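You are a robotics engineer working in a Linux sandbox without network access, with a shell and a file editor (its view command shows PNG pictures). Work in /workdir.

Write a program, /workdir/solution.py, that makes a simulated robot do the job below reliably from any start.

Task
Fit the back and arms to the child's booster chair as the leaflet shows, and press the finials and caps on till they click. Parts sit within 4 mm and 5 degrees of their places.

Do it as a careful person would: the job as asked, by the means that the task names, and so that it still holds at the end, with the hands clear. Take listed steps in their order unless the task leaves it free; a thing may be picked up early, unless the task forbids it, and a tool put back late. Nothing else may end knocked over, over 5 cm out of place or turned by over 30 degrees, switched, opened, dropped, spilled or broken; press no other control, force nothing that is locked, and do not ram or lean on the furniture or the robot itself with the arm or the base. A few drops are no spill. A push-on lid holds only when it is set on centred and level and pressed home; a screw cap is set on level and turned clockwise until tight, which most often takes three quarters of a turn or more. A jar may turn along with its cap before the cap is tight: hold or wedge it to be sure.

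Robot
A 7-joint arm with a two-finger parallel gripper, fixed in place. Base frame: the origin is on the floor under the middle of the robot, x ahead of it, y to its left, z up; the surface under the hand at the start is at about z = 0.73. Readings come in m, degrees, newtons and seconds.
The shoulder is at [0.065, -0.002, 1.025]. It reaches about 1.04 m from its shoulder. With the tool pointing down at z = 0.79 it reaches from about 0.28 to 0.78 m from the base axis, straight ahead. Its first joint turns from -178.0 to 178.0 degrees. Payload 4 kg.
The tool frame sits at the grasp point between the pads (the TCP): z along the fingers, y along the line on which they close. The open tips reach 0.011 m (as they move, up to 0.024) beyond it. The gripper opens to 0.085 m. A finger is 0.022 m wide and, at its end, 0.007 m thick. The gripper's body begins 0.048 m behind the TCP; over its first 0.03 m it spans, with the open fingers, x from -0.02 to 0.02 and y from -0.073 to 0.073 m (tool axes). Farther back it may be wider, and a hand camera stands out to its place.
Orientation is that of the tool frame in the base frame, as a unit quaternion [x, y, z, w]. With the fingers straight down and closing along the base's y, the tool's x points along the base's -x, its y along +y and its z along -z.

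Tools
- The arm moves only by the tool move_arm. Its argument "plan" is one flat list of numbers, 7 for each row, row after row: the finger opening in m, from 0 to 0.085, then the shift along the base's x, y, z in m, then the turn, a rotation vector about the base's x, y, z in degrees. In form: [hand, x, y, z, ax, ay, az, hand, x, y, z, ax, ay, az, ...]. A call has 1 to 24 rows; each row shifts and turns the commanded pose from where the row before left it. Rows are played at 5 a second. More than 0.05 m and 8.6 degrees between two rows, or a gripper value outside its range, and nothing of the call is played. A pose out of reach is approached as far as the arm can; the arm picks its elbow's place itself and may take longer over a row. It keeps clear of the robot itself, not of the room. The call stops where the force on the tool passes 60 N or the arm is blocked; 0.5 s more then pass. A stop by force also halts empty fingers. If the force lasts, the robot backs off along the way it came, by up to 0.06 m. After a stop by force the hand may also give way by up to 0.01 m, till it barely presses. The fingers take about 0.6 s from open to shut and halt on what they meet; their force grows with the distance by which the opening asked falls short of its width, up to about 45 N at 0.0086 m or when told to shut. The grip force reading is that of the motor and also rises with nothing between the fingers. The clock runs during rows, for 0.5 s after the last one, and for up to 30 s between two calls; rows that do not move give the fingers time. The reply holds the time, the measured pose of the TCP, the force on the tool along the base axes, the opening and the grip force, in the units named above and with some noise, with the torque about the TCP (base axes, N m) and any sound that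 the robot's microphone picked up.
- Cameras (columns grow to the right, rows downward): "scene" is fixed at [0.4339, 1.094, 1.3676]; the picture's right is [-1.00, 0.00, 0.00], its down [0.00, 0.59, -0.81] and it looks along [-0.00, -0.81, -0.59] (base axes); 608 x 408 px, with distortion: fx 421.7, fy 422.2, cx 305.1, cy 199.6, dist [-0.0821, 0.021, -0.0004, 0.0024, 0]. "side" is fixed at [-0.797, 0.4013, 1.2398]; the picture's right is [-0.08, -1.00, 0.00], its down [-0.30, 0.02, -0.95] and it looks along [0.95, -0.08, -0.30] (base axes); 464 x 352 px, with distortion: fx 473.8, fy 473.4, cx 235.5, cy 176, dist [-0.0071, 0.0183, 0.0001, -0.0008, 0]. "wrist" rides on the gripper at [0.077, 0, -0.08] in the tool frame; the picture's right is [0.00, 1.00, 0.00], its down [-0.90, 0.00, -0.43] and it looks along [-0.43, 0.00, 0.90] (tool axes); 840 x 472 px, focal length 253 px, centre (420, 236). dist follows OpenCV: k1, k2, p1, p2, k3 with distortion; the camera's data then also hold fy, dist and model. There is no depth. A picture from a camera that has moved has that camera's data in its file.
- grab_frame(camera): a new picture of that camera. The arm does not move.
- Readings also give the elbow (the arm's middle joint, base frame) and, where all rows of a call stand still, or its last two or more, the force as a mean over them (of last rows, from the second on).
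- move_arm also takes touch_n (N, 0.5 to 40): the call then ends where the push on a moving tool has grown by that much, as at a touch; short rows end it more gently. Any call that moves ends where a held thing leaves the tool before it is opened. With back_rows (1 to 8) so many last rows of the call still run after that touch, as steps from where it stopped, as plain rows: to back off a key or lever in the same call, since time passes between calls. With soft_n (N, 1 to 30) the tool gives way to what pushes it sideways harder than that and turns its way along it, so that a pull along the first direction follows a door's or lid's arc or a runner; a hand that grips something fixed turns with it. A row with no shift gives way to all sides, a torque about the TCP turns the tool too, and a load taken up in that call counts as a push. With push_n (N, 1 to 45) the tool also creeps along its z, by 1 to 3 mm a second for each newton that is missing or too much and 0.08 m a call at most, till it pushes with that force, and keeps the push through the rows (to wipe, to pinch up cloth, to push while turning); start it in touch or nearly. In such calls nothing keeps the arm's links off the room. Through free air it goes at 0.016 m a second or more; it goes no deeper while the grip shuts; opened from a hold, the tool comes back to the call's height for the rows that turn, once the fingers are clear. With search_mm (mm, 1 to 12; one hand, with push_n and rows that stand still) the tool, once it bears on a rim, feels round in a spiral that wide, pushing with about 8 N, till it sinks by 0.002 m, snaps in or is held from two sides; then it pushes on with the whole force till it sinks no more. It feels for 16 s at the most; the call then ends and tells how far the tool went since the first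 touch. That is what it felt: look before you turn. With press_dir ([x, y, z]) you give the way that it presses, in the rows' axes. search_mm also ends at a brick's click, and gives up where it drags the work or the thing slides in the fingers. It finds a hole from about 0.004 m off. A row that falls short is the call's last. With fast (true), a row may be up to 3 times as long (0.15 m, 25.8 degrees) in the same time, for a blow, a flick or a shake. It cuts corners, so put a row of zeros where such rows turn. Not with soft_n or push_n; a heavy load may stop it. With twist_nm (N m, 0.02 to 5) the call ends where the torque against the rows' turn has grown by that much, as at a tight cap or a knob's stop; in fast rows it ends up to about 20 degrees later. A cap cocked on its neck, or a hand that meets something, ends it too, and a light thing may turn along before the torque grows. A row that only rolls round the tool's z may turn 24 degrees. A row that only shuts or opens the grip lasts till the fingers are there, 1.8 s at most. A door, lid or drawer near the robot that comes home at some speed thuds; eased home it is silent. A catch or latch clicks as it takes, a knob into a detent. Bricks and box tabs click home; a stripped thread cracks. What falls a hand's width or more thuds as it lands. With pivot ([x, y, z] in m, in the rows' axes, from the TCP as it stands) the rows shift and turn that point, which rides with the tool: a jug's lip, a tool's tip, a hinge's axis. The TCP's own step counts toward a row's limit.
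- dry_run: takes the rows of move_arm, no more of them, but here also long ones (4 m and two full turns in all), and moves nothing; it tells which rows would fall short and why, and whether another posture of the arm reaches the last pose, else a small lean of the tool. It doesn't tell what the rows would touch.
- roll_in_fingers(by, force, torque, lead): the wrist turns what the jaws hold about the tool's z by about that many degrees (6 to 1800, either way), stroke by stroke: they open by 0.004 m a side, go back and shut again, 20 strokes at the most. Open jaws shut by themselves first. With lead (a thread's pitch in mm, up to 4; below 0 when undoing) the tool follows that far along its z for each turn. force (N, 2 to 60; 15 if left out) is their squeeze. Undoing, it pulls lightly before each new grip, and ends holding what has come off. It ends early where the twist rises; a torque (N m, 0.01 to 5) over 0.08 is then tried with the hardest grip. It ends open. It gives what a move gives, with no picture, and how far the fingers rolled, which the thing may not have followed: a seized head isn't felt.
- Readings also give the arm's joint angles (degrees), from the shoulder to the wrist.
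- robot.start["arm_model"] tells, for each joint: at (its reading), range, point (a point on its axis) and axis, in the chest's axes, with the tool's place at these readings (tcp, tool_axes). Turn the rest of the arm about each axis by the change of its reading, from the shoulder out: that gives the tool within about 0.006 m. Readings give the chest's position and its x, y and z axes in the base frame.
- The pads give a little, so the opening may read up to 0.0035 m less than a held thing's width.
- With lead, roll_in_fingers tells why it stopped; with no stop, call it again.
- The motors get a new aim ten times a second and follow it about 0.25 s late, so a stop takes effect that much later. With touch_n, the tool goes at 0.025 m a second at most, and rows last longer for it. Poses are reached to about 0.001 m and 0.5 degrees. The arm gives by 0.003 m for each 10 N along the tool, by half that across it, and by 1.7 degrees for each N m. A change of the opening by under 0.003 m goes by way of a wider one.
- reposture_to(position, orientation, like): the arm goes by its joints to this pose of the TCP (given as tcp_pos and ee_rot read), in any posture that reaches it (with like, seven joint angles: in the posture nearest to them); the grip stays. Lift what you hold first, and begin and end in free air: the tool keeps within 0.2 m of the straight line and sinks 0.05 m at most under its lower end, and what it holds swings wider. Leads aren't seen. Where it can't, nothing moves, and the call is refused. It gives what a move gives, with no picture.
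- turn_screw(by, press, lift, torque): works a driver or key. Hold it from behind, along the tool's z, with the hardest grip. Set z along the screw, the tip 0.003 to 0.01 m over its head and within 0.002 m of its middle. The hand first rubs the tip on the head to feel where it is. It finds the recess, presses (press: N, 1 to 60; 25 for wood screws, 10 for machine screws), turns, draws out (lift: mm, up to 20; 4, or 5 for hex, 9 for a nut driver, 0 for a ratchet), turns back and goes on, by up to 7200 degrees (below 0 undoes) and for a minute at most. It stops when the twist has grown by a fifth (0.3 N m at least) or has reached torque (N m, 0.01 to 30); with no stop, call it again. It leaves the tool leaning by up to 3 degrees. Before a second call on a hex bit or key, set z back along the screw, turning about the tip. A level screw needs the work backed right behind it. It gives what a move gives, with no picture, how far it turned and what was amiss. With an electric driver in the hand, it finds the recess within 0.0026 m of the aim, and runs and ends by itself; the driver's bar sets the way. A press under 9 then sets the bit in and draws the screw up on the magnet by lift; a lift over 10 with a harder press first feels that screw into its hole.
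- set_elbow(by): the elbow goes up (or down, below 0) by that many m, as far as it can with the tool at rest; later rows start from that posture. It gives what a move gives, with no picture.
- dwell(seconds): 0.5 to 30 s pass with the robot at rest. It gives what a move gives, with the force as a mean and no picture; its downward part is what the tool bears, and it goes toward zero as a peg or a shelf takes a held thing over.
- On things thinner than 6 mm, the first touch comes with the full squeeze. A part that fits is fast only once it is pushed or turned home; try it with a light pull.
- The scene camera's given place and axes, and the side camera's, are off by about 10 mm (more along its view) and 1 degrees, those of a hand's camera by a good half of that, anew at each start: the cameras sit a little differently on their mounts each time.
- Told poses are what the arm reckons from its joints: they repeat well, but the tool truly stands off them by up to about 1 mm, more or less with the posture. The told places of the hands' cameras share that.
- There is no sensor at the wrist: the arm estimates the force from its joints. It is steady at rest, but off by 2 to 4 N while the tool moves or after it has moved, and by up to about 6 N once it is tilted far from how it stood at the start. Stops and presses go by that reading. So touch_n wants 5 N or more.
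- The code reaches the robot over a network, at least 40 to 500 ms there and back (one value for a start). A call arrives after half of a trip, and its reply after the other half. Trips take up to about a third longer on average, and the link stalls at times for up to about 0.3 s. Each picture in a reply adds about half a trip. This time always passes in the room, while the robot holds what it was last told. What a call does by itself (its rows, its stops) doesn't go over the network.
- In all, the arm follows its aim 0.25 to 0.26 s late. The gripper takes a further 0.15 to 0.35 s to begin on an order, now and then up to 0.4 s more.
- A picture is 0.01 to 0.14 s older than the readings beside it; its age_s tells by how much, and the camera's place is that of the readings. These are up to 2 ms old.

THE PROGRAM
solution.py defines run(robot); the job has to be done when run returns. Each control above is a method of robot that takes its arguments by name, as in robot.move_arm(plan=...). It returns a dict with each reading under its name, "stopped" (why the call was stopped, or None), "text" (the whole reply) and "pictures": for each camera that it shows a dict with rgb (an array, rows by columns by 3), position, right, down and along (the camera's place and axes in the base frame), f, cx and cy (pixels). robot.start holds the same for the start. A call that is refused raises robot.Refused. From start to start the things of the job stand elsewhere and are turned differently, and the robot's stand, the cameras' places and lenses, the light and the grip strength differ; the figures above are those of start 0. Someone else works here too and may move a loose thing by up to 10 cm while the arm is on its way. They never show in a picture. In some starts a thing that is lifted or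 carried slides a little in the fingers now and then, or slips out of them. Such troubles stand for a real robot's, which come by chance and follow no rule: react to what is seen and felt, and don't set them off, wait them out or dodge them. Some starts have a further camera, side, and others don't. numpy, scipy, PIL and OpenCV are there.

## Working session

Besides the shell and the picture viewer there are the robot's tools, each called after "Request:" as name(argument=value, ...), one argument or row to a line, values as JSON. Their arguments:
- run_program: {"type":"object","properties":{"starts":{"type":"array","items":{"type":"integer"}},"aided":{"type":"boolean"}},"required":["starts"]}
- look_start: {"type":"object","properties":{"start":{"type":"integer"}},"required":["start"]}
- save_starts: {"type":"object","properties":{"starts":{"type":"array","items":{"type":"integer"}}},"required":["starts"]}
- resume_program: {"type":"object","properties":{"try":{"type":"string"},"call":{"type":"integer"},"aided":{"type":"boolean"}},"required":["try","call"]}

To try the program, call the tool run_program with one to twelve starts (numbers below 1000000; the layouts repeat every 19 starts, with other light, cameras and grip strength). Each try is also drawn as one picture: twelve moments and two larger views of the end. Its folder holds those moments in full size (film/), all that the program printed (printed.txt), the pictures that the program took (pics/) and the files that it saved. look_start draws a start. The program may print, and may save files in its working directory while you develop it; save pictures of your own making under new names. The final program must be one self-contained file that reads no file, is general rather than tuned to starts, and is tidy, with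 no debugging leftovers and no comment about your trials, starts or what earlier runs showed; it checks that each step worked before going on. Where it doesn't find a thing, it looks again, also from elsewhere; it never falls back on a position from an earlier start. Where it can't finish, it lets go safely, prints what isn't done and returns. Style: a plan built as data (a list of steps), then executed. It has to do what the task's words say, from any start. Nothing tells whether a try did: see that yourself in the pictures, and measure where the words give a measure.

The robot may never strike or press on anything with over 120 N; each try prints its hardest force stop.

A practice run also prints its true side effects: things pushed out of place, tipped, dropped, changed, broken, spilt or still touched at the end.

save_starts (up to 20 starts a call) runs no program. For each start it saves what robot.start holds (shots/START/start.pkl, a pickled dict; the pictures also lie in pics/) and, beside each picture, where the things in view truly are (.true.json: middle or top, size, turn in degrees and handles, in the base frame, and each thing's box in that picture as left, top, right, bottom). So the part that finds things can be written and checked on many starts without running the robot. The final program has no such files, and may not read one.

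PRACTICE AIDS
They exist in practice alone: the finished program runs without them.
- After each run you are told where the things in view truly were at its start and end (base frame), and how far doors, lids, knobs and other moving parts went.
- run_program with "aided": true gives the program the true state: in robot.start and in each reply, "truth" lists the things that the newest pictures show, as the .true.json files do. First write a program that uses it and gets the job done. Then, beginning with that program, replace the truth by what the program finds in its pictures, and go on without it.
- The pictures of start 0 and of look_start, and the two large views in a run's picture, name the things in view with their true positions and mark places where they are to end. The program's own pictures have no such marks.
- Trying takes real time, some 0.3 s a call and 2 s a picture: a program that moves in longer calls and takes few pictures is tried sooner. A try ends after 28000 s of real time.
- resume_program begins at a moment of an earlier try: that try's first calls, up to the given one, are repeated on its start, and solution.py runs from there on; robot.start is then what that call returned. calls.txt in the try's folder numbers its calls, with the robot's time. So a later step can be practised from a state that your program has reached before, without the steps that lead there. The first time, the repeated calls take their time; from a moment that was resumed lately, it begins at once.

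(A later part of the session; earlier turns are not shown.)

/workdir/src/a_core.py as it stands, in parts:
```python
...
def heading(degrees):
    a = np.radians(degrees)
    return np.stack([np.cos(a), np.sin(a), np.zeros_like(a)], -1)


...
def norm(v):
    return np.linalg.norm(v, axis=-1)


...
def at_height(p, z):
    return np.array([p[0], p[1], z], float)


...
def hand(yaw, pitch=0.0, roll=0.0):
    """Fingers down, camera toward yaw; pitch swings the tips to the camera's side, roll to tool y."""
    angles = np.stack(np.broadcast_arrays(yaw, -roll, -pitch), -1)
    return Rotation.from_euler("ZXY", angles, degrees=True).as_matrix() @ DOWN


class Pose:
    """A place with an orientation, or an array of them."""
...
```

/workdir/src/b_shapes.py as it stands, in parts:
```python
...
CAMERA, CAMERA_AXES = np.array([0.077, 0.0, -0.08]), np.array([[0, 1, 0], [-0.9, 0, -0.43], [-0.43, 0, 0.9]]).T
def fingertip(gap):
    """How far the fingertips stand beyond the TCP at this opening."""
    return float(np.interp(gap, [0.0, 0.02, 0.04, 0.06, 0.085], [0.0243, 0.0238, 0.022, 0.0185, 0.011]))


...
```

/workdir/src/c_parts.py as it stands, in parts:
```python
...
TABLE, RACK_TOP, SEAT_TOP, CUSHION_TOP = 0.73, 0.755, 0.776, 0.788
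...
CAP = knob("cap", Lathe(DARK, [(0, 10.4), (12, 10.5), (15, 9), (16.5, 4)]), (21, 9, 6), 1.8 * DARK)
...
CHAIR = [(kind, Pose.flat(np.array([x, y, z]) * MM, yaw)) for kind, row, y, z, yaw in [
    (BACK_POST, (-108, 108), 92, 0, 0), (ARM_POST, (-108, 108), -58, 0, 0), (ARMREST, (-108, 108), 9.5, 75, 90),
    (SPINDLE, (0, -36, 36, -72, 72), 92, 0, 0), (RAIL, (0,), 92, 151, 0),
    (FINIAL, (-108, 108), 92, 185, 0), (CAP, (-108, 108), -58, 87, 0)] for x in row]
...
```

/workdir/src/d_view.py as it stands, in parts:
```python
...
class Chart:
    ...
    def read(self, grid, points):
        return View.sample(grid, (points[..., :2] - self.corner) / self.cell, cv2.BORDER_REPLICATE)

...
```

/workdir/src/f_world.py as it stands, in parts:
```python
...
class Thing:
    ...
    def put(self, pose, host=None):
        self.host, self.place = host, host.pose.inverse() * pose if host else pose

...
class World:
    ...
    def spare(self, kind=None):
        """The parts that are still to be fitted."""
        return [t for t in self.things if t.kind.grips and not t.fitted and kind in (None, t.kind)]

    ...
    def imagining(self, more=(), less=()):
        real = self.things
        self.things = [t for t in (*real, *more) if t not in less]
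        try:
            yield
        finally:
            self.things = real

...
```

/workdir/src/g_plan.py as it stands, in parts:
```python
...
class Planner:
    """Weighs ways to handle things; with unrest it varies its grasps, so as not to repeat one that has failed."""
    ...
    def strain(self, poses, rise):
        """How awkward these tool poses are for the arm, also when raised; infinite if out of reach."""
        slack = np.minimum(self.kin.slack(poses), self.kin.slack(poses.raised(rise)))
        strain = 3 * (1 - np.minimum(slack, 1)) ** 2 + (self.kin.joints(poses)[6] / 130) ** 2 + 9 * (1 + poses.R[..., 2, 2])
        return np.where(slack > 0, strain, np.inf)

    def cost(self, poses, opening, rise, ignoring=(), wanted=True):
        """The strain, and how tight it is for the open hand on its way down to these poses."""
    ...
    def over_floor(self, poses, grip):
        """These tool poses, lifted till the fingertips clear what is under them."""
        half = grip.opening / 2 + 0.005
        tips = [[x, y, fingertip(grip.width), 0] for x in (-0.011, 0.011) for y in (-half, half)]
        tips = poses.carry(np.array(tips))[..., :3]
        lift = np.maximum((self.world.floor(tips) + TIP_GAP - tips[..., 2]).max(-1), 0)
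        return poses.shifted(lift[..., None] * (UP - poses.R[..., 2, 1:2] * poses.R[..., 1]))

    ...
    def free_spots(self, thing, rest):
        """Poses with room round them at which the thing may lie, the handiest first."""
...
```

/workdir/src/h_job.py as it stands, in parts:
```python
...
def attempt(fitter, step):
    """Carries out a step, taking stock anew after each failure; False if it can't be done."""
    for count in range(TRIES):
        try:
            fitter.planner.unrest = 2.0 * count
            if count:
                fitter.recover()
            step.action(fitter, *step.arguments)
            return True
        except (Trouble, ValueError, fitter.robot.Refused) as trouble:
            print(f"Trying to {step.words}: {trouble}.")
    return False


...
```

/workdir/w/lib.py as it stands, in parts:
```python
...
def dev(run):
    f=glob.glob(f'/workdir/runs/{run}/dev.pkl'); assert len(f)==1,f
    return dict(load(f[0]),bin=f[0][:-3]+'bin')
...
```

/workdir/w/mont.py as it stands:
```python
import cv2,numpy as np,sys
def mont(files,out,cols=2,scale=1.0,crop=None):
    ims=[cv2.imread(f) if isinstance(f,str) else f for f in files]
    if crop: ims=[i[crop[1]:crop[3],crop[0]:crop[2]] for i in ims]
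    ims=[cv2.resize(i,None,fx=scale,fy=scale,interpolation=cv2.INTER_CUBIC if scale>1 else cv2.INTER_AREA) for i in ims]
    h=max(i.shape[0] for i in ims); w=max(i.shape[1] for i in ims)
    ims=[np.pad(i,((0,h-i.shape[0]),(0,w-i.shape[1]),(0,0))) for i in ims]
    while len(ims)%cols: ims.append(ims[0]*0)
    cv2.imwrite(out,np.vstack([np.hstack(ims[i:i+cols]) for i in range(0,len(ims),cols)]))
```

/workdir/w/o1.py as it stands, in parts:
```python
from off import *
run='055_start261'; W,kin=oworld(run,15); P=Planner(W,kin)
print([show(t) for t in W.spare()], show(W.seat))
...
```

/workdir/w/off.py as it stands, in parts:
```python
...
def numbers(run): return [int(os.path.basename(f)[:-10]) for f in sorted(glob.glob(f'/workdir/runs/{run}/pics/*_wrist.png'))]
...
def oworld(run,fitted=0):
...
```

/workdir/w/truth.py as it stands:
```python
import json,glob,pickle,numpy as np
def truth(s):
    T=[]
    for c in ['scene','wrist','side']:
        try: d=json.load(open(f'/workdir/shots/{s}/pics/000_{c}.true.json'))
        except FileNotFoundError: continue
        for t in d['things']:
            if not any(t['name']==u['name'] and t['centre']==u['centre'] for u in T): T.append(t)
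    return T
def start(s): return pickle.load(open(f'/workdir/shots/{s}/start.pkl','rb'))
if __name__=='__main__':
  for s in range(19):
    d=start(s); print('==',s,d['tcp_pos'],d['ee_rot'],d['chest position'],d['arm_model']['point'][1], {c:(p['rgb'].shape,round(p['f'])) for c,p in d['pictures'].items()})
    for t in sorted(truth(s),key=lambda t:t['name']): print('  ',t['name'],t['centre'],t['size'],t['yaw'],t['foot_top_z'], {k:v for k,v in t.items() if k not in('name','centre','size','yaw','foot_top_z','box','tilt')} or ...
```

View /workdir/w/a.png

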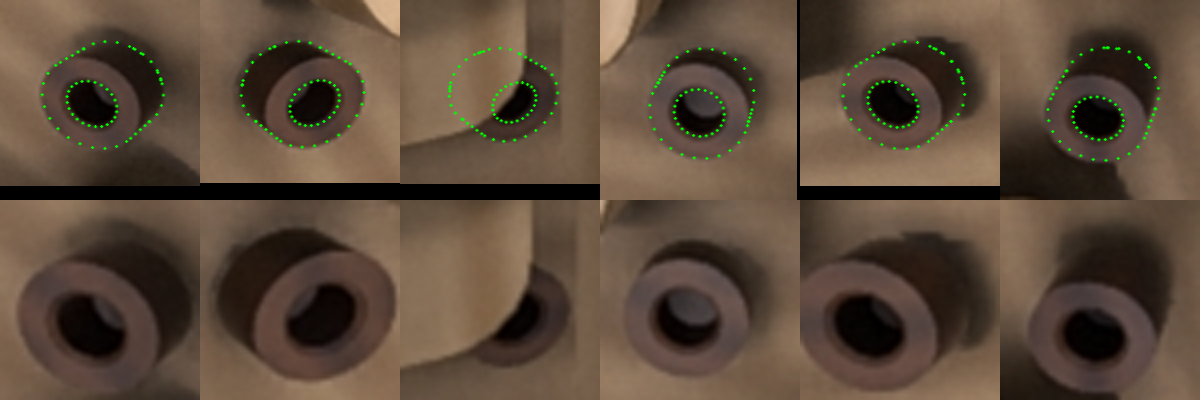

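```bash
cd /workdir && sed -n '/^class Grip/,$p' src/b_shapes.py; sed -n 1,22p src/c_parts.py
```

```text
class Grip:
    """Ways to take a part where it is this wide, as the tool in the part's axes; sizes in mm.

    The pads meet it at this height and at one of the places along it, bite short of the fingertips,
    or higher where they would reach under the height named by above.
    After a rolled grasp it turns flat to the pads, which gives the hold.
    A rough grip only serves to move it elsewhere on the table; risk adds to a grip's cost."""

    def __init__(self, width, height, bite, pitches, places=(0,), yaws=(0,), rolls=(0,), rough=False, above=-99, risk=0):
        self.width, self.opening, self.rough = width * MM, (width + 15) * MM, rough
        x, yaw, pitch, roll = (v.ravel() for v in np.meshgrid(places, yaws, pitches, rolls))
        z = np.maximum(height, above + abs(heading(pitch)) @ [bite, 11, 0])
        self.depth, points = fingertip(self.width) - bite * MM, np.column_stack([x, 0 * x, z]) * MM
        self.grasps, self.holds = (Pose(points - self.depth * R[..., 2], R)
                                   for R in (hand(yaw, pitch, roll), hand(yaw, pitch)))
        self.costs = (x / 50) ** 2 + rough + risk

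    def narrowed(self):
        """The same with the fingers barely wider than the part, for tight places."""
        grip = copy(self)
        grip.opening = self.width + 0.007
        return grip


# A way to move a thing over the table: tool poses and directions (bearings) in its axes. The fingers push from
# behind, going lower by sink as they do, or they shut on a handle: the part that is fitted at that place.
Hook = namedtuple("Hook", "tools opening ways risk sink handle", defaults=[0, 0, None])


def hooks(slab, depth, sides, opening=0.07, risk=0, sink=0):
    """Both fingertips behind a side of the slab, at most depth (mm) below its top, with the camera either way."""
    found = []
    for side in sides:
        tools, out = [], heading(side)
        for R in [hand(side + back, pitch) for back in (0, 180) for pitch in range(-16, 45, 4)]:
            corners, slope = R[:, 0] * [[-0.011], [0.011]], R[:, 2] @ out / R[2, 2]
            near = corners[(corners @ out).argmin()]
            lift = near[2] - corners[:, 2].min()
            if lift < 0.4 * depth * MM:
                reach = abs(out) @ slab.half + 0.008 + max(-slope, 0) * depth * MM
                place = slab.top + reach * out + (lift - depth * MM) * UP
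                tools.append(Pose(place - near - fingertip(opening) * R[:, 2], R))
        found.append(Hook(gather(tools), opening, side + 180 + np.array([0, 8, -8, 16, -16]), risk, sink * MM))
    return found


def hand_balls(gap):
    """The gripper, its camera and the wrist as balls in the tool's axes."""
    tip, inner, shut = fingertip(gap), gap / 2, 1 - gap / 0.085
    balls = [rod((0, -0.016, -0.07), (0, 0.016, -0.07), 0.022), rod((0, 0, -0.108), (0, 0, -0.14), 0.041),
             rod((0, 0, -0.17), (0, 0, -0.31), 0.047), rod((0.056, -0.032, -0.15), (0.056, 0.032, -0.15), 0.02),
             [[-0.04, 0, -0.097, 0.027], [0.055, 0, -0.112, 0.012], [0.083, 0, -0.092, 0.023]]]
    for side in (-1, 1):
        knuckle = (0, side * (0.06 - 0.007 * shut), -0.088 + 0.024 * shut)
        balls += [rod((0, side * (inner + 0.021), tip - 0.049), knuckle, 0.012),
                  rod(knuckle, (0, side * 0.03, -0.085), 0.012)]
        pad, stem, root = side * (inner + np.array([0.004, 0.008, 0.011]))
        for x in (-1, 1):
            balls += [rod((x * 0.007, pad, tip - 0.004), (x * 0.007, pad, tip - 0.02), 0.0042),
                      rod((x * 0.005, stem, tip - 0.026), (x * 0.005, stem, tip - 0.034), 0.008),
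                      rod((x * 0.01, root, tip - 0.043), (x * 0.01, side * 0.013, -0.075), 0.0095)]
    return np.vstack(balls)


# --------------------------------------------------------------------------- the kit

TABLE, RACK_TOP, SEAT_TOP, CUSHION_TOP = 0.73, 0.755, 0.776, 0.788
POST_FOOT = [(-20, 4.5), (-18, 6), (0, 6), (0.01, 9.6), (4, 10.4), (9, 10.9), (14, 8.2), (22, 10.8), (31, 11.4),
             (38, 11.3), (52, 9.7), (63, 8.3), (68, 10.5), (74.99, 11.9)]
LEANS, ACROSS = (0, 10, -10, 20, -20, 30), (90, -90, 70, -70, 50, -50)


def lying(shape, pitch):
    """A turned part on its side (90) or upside down (180) with its middle over the origin."""
    middle = (shape.z[0] + shape.z[-1]) / 2 * UP
    return Pose(shape.r.max() * UP if pitch < 180 else middle, turn([0, -pitch, 0])) * Pose(-middle)


def peg(name, profile, grip, waists, rims=(), above=0, slides=(9, 15)):
    """It is fitted with the grip (width, height, bite); one that has fallen is taken across a waist (width, height)."""
    shape = Lathe(WHITE, profile)
    width, middle = 2 * shape.r.max() / MM, shape.balls[:, 2].mean() / MM
    signs = sign(1.2 * PALE + 2 * LIGHT, np.ptp(shape.z) / MM, width, width / 2, width / 2 - 1, 6, count=28)
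    grips = [Grip(*grip, LEANS + (-30, -45, -60), above=above)]
    grips += [Grip(across, z, 8, ACROSS, rough=True, risk=((z - middle) / 40) ** 2) for across, z in waists]
    ends = hooks(Slab(None, np.ptp(shape.z) / MM, width, 0, width, 1), width - 2, (0, 180), 0.0)
```

```bash
cd /workdir/w && cat > o2.py <<'EOF'
from off import *
import os
run='055_start261'; W,kin=oworld(run,15); P=Planner(W,kin)
t=W.spare()[0]; t.put(Pose(np.array([0.414,0.217,TABLE]))*CAP.rests[2].pose)
target=W.seat.pose*CHAIR[15][1]
g=CAP.grips[2]
aimed=t.pose*CAP.spins[None]*g.grasps[:,None]; poses=P.over_floor(aimed,g); slope=abs(aimed.R[...,2,:])
bite=slope@[0.011,0,fingertip(g.width)-g.depth]-(poses.p-aimed.p)[...,2]
print('pitches (-60, -90, 90, -120, -150, 150)'); print('bite',np.round(bite.max(1)*1000,1)); print('lift',np.round((poses.p-aimed.p)[...,2].max(1)*1000,1))
print('strain',P.strain(poses,0.05).min(1)); print('cost',P.cost(poses,g.opening,0.05).min(1))
picks=P.picks(t,True); print([(c) for g,c,*_ in picks])
for rest in CAP.rests[:2]:
  for spot in islice(P.free_spots(t,rest),4):
    for grip,costs,grasps,holds in picks:
        poses=spot*CAP.spins[None]*holds[:,None]; lifted=P.over_floor(poses,grip)
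        level=(abs(poses.R[...,2,1])<0.27)
        print(np.round(spot.p,2),'lift',np.round(np.where(level,norm(lifted.p-poses.p),9).min(1)*1000,1),'strain',np.where(level,P.strain(lifted,0.03),np.inf).min(1),'cost',P.cost(lifted,grip.opening,0.03,[t],level).min(1))
EOF
python3 o2.py
```

```text
pitches (-60, -90, 90, -120, -150, 150)
bite [12.  6.  6.  6.  6.  6.]
lift [46.5 51.  51.  52.5 50.7 50.7]
strain [        inf 10.79523603  9.00305608  5.96405777  2.35747232  1.20581336]
cost [       inf        inf        inf        inf 4.64775898 1.27937849]
[array([2.43513212])]
[0.45 0.19 0.73] lift [0.] strain [inf] cost [inf]
[0.57 0.15 0.73] lift [0.] strain [inf] cost [inf]
[0.39 0.18 0.73] lift [0.] strain [inf] cost [inf]
[0.5  0.13 0.73] lift [0.] strain [inf] cost [inf]
[0.45 0.19 0.74] lift [0.] strain [inf] cost [inf]
[0.45 0.18 0.74] lift [0.] strain [inf] cost [inf]
[0.45 0.18 0.74] lift [0.] strain [inf] cost [inf]
[0.44 0.2  0.74] lift [0.] strain [5.80007739] cost [inf]
```

```bash
cd /workdir/w && cat >> o2.py <<'EOF'
print()
cost=P.cost(poses,g.opening,0.05); print('pick -150', [(i,round(c,1),round(b*1000,1)) for i,(c,b) in enumerate(zip(cost[4],bite[4])) if c<np.inf])
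# feasibility of tilts on a bare table
with W.imagining(less=W.things):
  for r in (0.4,0.5,0.6,0.7):
    p=at_height(kin.shoulder,TABLE+0.008)+r*heading(55); row=[]
    for pitch in (-75,-70,-60,-50,-45,-30,30,35,40,45,50):
        R=hand(55+np.arange(-180,180,15.),pitch); tools=P.over_floor(Pose(p-g.depth*R[...,2],R),g); c=P.cost(tools,g.opening,0.03); row.append(f'{pitch}:{c.min():.1f}/{np.isfinite(c).sum()}')
    print(r,*row)
print(np.round(hand(0,30)@CAMERA,3), np.round(hand(0,-30)@CAMERA,3))
EOF
python3 o2.py | tail -7
```

```text
[0.39 0.18 0.73] lift [0.] strain [inf] cost [inf]
[0.5  0.13 0.73] lift [0.] strain [inf] cost [inf]
[0.45 0.19 0.74] lift [0.] strain [inf] cost [inf]
[0.45 0.18 0.74] lift [0.] strain [inf] cost [inf]
[0.45 0.18 0.74] lift [0.] strain [inf] cost [inf]
[0.44 0.2  0.74] lift [0.] strain [5.80007739] cost [inf]
Traceback (most recent call last):
  File "/workdir/w/o2.py", line 19, in <module>
    cost=P.cost(poses,g.opening,0.05); print('pick -150', [(i,round(c,1),round(b*1000,1)) for i,(c,b) in enumerate(zip(cost[4],bite[4])) if c<np.inf])
                                                                                                                       ~~~~^^^
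IndexError: index 4 is out of bounds for axis 0 with size 1
```

```bash
cd /workdir/w && sed -i 's/^cost=P.cost(poses,g.opening,0.05); print/poses=P.over_floor(aimed,g); cost=P.cost(poses,g.opening,0.05); print/' o2.py && python3 o2.py | tail -6; grep -n "def hand(" -A6 ../src/a_core.py
```

```text
pick -150 [(13, np.float64(5.9), np.float64(-29.0)), (14, np.float64(4.6), np.float64(-29.0))]
0.4 -75:inf/0 -70:inf/0 -60:4.5/10 -50:3.2/13 -45:2.6/18 -30:1.2/19 30:2.4/18 35:2.9/18 40:3.4/16 45:4.0/15 50:4.6/14
0.5 -75:inf/0 -70:6.7/9 -60:4.5/10 -50:3.3/12 -45:2.7/14 -30:1.2/21 30:2.1/20 35:2.6/18 40:3.2/16 45:3.8/14 50:4.4/11
0.6 -75:inf/0 -70:6.7/6 -60:4.6/8 -50:3.3/10 -45:2.8/10 -30:1.4/14 30:1.8/14 35:2.4/14 40:3.0/12 45:3.6/10 50:4.2/10
0.7 -75:inf/0 -70:inf/0 -60:inf/0 -50:inf/0 -45:2.9/6 -30:1.6/12 30:1.6/12 35:2.2/10 40:2.8/8 45:3.4/6 50:4.2/6
[0.027 0.    0.108] [0.107 0.    0.031]
79:def hand(yaw, pitch=0.0, roll=0.0):
80-    """Fingers down, camera toward yaw; pitch swings the tips to the camera's side, roll to tool y."""
81-    angles = np.stack(np.broadcast_arrays(yaw, -roll, -pitch), -1)
82-    return Rotation.from_euler("ZXY", angles, degrees=True).as_matrix() @ DOWN
83-
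84-
85-class Pose:
```

```bash
cd /workdir && for r in $(ls runs | cut -d_ -f1 | sort -u | awk '$1>=24'); do n=$(ls -d runs/${r}_* | wc -l); f=$(grep -l "forced drop" runs/${r}_*/printed.txt 2>/dev/null | wc -l); [ $n -ge 5 ] && [ $f -eq 0 ] && { echo -n "$r n=$n: "; for d in runs/${r}_*; do s=$(grep -a "slipped out" $d/printed.txt | sed 's/Trying to fit the \([a-z ]*\) at.*/\1/;s/Trying to //;s/:.*//' | tr '\n' ','); [ -n "$s" ] && echo -n "${d##*start}[$s$(tail -1 $d/printed.txt | cut -c1-4)] "; done; echo; }; done
```

```text
025 n=6: 
027 n=12: 
030 n=12: 129[armrest,GAVE] 
031 n=12: 134[armrest,fini] 147[spindle,GAVE] 
033 n=12: 139[cap,fini] 
034 n=12: 165[spindle,fini] 170[armrest,fini] 
035 n=12: 173[armrest,GAVE] 
042 n=9: 204[armrest,fini] 
043 n=10: 205[crest rail,finial,fini] 
044 n=10: 213[arm post,GAVE] 215[armrest,armrest,fini] 219[armrest,fini] 
048 n=10: 235[spindle,The ] 239[spindle,Not ] 
051 n=9: 242[spindle,fini] 
054 n=6: 
055 n=10: 261[cap,Not ] 267[armrest,crest rail,Not ] 
```

```bash
cd /workdir/w && cat > o3.py <<'EOF'
from off import *
run='055_start267'; N=sorted(numbers(run))
ims=[cv2.imread(f'/workdir/runs/{run}/pics/{n:03d}_wrist.png') for n in N[-4:]]
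mont(ims,'a.png',cols=2,scale=0.7)
EOF
python3 o3.py
```

```text
(no output)
```

View /workdir/w/a.png

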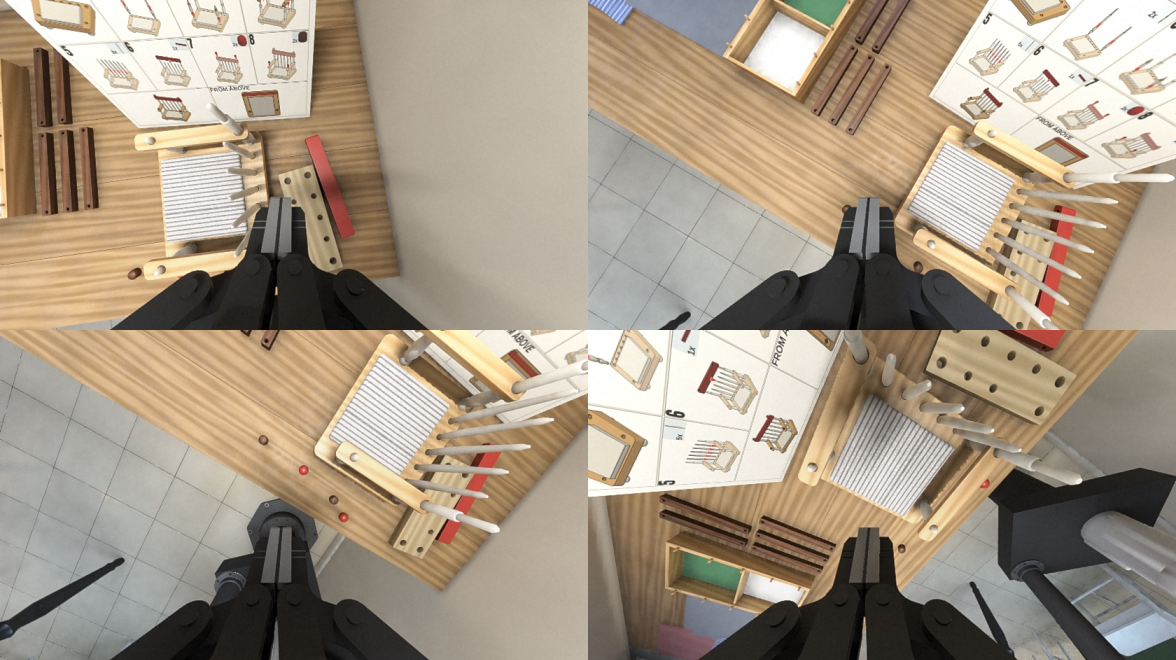

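```bash
cd /workdir/w && cat > o4.py <<'EOF'
from lib import *
for run in ['030_start129','031_start134','034_start170','035_start173','042_start204','044_start215','044_start219','043_start205']+[f'052_start{s}' for s in range(250,258)]:
    try: D=dev(run)
    except Exception as e: print(run,'-'); continue
    T={}
    for p in D['pics']:
        for u in p['truth'] or []:
            if ('chair armrest' in u['name'] or 'rail' in u['name']) and u.get('tilt',0)>20: T[u['name'][-7:]]=(np.round(u['centre'],3).tolist(),u['tilt'])
    last=[(u['name'][-7:],u['tilt']) for p in D['pics'][-1:] for u in p['truth'] or [] if 'chair armrest' in u['name'] or 'rail' in u['name']]
    print(run,T,last)
EOF
python3 o4.py; sed -n '/^class Slab/,/^class Grip/p' ../src/b_shapes.py | grep -v '^$' | head -110
```

```text
030_start129 {'armrest': ([0.352, 0.508, 1.06], 34)} [('armrest', 0), ('armrest', 10), ('st rail', 0)]
031_start134 {} [('armrest', 0), ('armrest', 0), ('st rail', 0)]
034_start170 {'armrest': ([0.443, 0.41, 0.857], 180)} [('armrest', 180), ('armrest', 0), ('st rail', 1)]
035_start173 {} [('armrest', 0), ('armrest', 0), ('st rail', 0)]
042_start204 {} [('armrest', 0), ('armrest', 0), ('st rail', 1)]
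044_start215 {} [('armrest', 0), ('armrest', 0), ('st rail', 0)]
044_start219 {} [('armrest', 0), ('armrest', 0), ('st rail', 0)]
043_start205 {} [('armrest', 0), ('armrest', 0), ('st rail', 1)]
052_start250 {} [('armrest', 0), ('armrest', 0), ('st rail', 0)]
052_start251 {} [('armrest', 0), ('armrest', 0), ('st rail', 0)]
052_start252 {'armrest': ([0.469, 0.528, 0.787], 164)} [('armrest', 164), ('armrest', 0), ('st rail', 0)]
052_start253 {'armrest': ([0.677, 0.451, 0.006], 180)} [('armrest', 180), ('armrest', 0), ('st rail', 0)]
052_start254 {} [('armrest', 0), ('armrest', 0), ('st rail', 0)]
052_start255 {'armrest': ([0.199, 0.508, 0.743], 146)} [('armrest', 0), ('armrest', 146), ('st rail', 0)]
052_start256 {'st rail': ([0.643, 0.495, 0.74], 90)} [('armrest', 0), ('armrest', 0), ('st rail', 90)]
052_start257 {'st rail': ([0.47, 0.439, 0.862], 32)} [('armrest', 1), ('armrest', 0), ('st rail', 32)]
class Slab:
    """A board with round corners; sizes in mm. With solid, its sides are tinted like its top."""
    def __init__(self, tint, length, width, low, high, corner, middle=(0, 0), solid=False):
        self.tint, self.solid = tint, solid
        self.half = np.array([length, width, high - low]) * MM / 2
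        self.middle, self.top = np.array([*middle, (low + high) / 2]) * MM, np.array([*middle, high]) * MM
        core, points, outward = self.half[:2] - corner * MM, [], []
        for quarter, signs in enumerate([(1, 1), (-1, 1), (-1, -1), (1, -1)]):
            a, b = np.r_[core * signs, 0], np.r_[core * (-signs[1], signs[0]), 0]
            straight = np.linspace(a, b, int(norm(a - b) / 0.004) + 2)
            points += [a] * 3 + list(straight)
            outward += list(heading(90.0 * quarter + np.r_[22, 45, 68, np.full(len(straight), 90)]))
        self.outward = np.array(outward)
        self.rim = np.array(points) + self.outward * corner * MM + self.middle
        radius = 1.2 * self.half.min()
        counts = np.maximum(np.round(self.half / radius * 1.3), 1).astype(int)
        steps = [np.linspace(-1, 1, n) * max(h - self.half.min(), 0) if h > radius else [0.0]
                 for h, n in zip(self.half, np.maximum(counts, 2))]
        grid = np.stack(np.meshgrid(*steps), -1).reshape(-1, 3) + self.middle
        self.balls = np.column_stack([grid, np.full(len(grid), radius)])
    def distance(self, p):
        out = abs(p - self.middle) - self.half
        return np.linalg.norm(np.maximum(out, 0), axis=-1) + np.minimum(out.max(-1), 0)
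    def edges(self, eye):
        facing = ((eye - self.rim) * self.outward).sum(1) > 0
        above = np.sign(eye[2] - self.middle[2])
        points = self.rim + np.outer(np.where(facing & self.solid, -above, above), UP) * self.half[2]
        return points, rim_edges(points, self.outward, eye)
class Ring:
    """A level edge such as a hole's mouth, on a face that looks up (1) or down (-1); sizes in mm.
    Only the part within span degrees of the eye's side counts."""
    def __init__(self, x, y, z, diameter, tint=DARK, span=180, face=1):
        self.middle, self.radius = np.array([x, y, z]) * MM, diameter * MM / 2
        self.tint, self.span, self.face = tint, span, face
    def edges(self, eye):
        in_sight = self.face * unit(eye - self.middle)[2] > 0.1
        out = heading(np.linspace(-1, 1, 49)[1:48 * int(in_sight):2] * self.span + bearing(eye - self.middle))
        points = self.middle + self.radius * out
        return points, rim_edges(points, out, eye)
class Foot:
    """The near side of a peg's lower end, which stands out against a dark hole."""
    tint = LIGHT
    def __init__(self, shape):
        self.shape = shape
    def edges(self, eye):
        points, normals = self.shape.edges(eye)
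        keep = (points[:, 2] < 0.035) & (normals @ heading(bearing(eye)) > 0.55)
        return points[keep], normals[keep]
class Outline:
    """The edges of some shapes together, each point with its tint."""
    def __init__(self, *pieces):
        self.pieces = [piece for piece in pieces if piece.tint is not None]
    def edges(self, eye):
        found = [(*piece.edges(eye), piece.tint) for piece in self.pieces]
        return (np.vstack([f[0] for f in found]), np.vstack([f[1] for f in found]),
                np.vstack([np.tile(f[2], (len(f[0]), 1)) for f in found]))
def sign(tint, length, width, z, inset, outset, middle=(0, 0), count=32):
    """What to search for: (inner point, outer point, tint) round an outline; sizes in mm."""
    slab = Slab(tint, length, width, z, z + 1, min(length, width) / 2 if length == width else 2, middle)
    way = np.r_[0, np.cumsum(np.linalg.norm(np.diff(slab.rim, axis=0), axis=1))]
    return [(slab.rim[i] - inset * MM * slab.outward[i], slab.rim[i] + outset * MM * slab.outward[i], tint)
            for i in np.searchsorted(way, (np.arange(count) + 0.5) / count * way[-1])]
class Rest(namedtuple("Rest", "signs period pose", defaults=[Pose()])):
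    """A way to lie on a level surface, and the signs by which it is found; they look alike after a turn by period."""
    def ways(self, found):
        """The poses that a thing may have whose signs show at found."""
        return [found.nudged([0, 0, 0, 0, 0, yaw]) * self.pose for yaw in range(0, 360, self.period or 360)]
class Kind(Outline):
    """A part in its own axes: its shape, how it may lie and how it is handled.
    marks show on it where it lies and rims in the hand; spins leave it alike; stages are the heights
    over its place at which it is lined up on its way down, slides how far it is seen to slide in the fingers (mm)."""
    def __init__(self, name, solids, marks=(), rims=(), rests=(), grips=(), hooks=(), spins=range(0, 360, 15),
                 stages=(), slides=()):
        super().__init__(*solids, *marks)
        self.name, self.solids, self.rests, self.grips, self.hooks = name, solids, rests, grips, hooks
        self.balls, self.round, self.in_hand = solids[0].balls, isinstance(solids[0], Lathe), Outline(*solids, *rims)
        self.middle, self.slides = self.balls[:, :3].mean(0), np.array(slides) * MM
        self.spins, self.stages = Pose.flat(np.zeros((len(spins), 3)), spins), np.array(stages) * MM
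    def distance(self, points):
        return np.min([solid.distance(points) for solid in self.solids], axis=0)
CAMERA, CAMERA_AXES = np.array([0.077, 0.0, -0.08]), np.array([[0, 1, 0], [-0.9, 0, -0.43], [-0.43, 0, 0.9]]).T
def fingertip(gap):
    """How far the fingertips stand beyond the TCP at this opening."""
    return float(np.interp(gap, [0.0, 0.02, 0.04, 0.06, 0.085], [0.0243, 0.0238, 0.022, 0.0185, 0.011]))
class Grip:
```

```bash
cd /workdir/w && sed -n 60,80p lib.py; cat > o5.py <<'EOF'
from lib import *
D=dev('034_start170'); ims=[]
for i,p in enumerate(D['pics']):
    for u in p['truth'] or []:
        if 'chair armrest' in u['name'] and u['tilt']==180 and abs(u['centre'][2]-0.857)<0.002:
            d=norm(np.array(p['cam']['position'])-u['centre']); ims.append((d,i))
print(sorted(ims)[:8], u.keys())
def img(i):
    a,n=D['pics'][i]['png'] if isinstance(D['pics'][i]['png'],tuple) else (None,None)
    if a is None: return cv2.imdecode(D['pics'][i]['png'],1)[...,::-1]
    f=open(D['bin'],'rb'); f.seek(a); return cv2.imdecode(np.frombuffer(f.read(n),np.uint8),1)[...,::-1]
S=[i for d,i in sorted(ims)]
mont([np.ascontiguousarray(img(i)) for i in (S[0],S[2],S[5],S[9])],'a.png',cols=2,scale=0.9)
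EOF
python3 o5.py
```

```text
    W.tidy=False; A.held_by=W.held and W.held.kind.grips[d.get('grip') or 0]
    W.kin=Kinematics.__new__(Kinematics); W.kin.__dict__.update(d['kin']); W.kin.walls=W.ground.walls if W.ground else np.zeros((0,3))
    return W
def devview(D,i,mount=None):
    P=D['pics'][i]; pic=dict(P['cam'],rgb=cv2.imdecode(np.fromfile(D['bin'],np.uint8,P['png'][1],offset=P['png'][0]) if isinstance(P['png'],tuple) else P['png'],1)); W=devworld(D,P['state'])
    if P['tool'][0] is not None: W.arm.pose=Pose(P['tool'][0],Rotation.from_quat(P['tool'][1]).as_matrix())
    v=View(pic,W.mount if mount is None else mount,W.arm.pose.carry(hand_balls(W.arm.gap))) if P['camera']=='wrist' else View(pic)
    v.rgb=pic['rgb']; return v,W
[(np.float64(0.10097034218026597), 61), (np.float64(0.12765429879169757), 100), (np.float64(0.13025904958965426), 62), (np.float64(0.13071549257834741), 110), (np.float64(0.14140399570026302), 109), (np.float64(0.1428110990084454), 111), (np.float64(0.1602037140643125), 104), (np.float64(0.19743072202674025), 73)] dict_keys(['name', 'centre', 'size', 'yaw', 'tilt', 'foot_top_z'])
```

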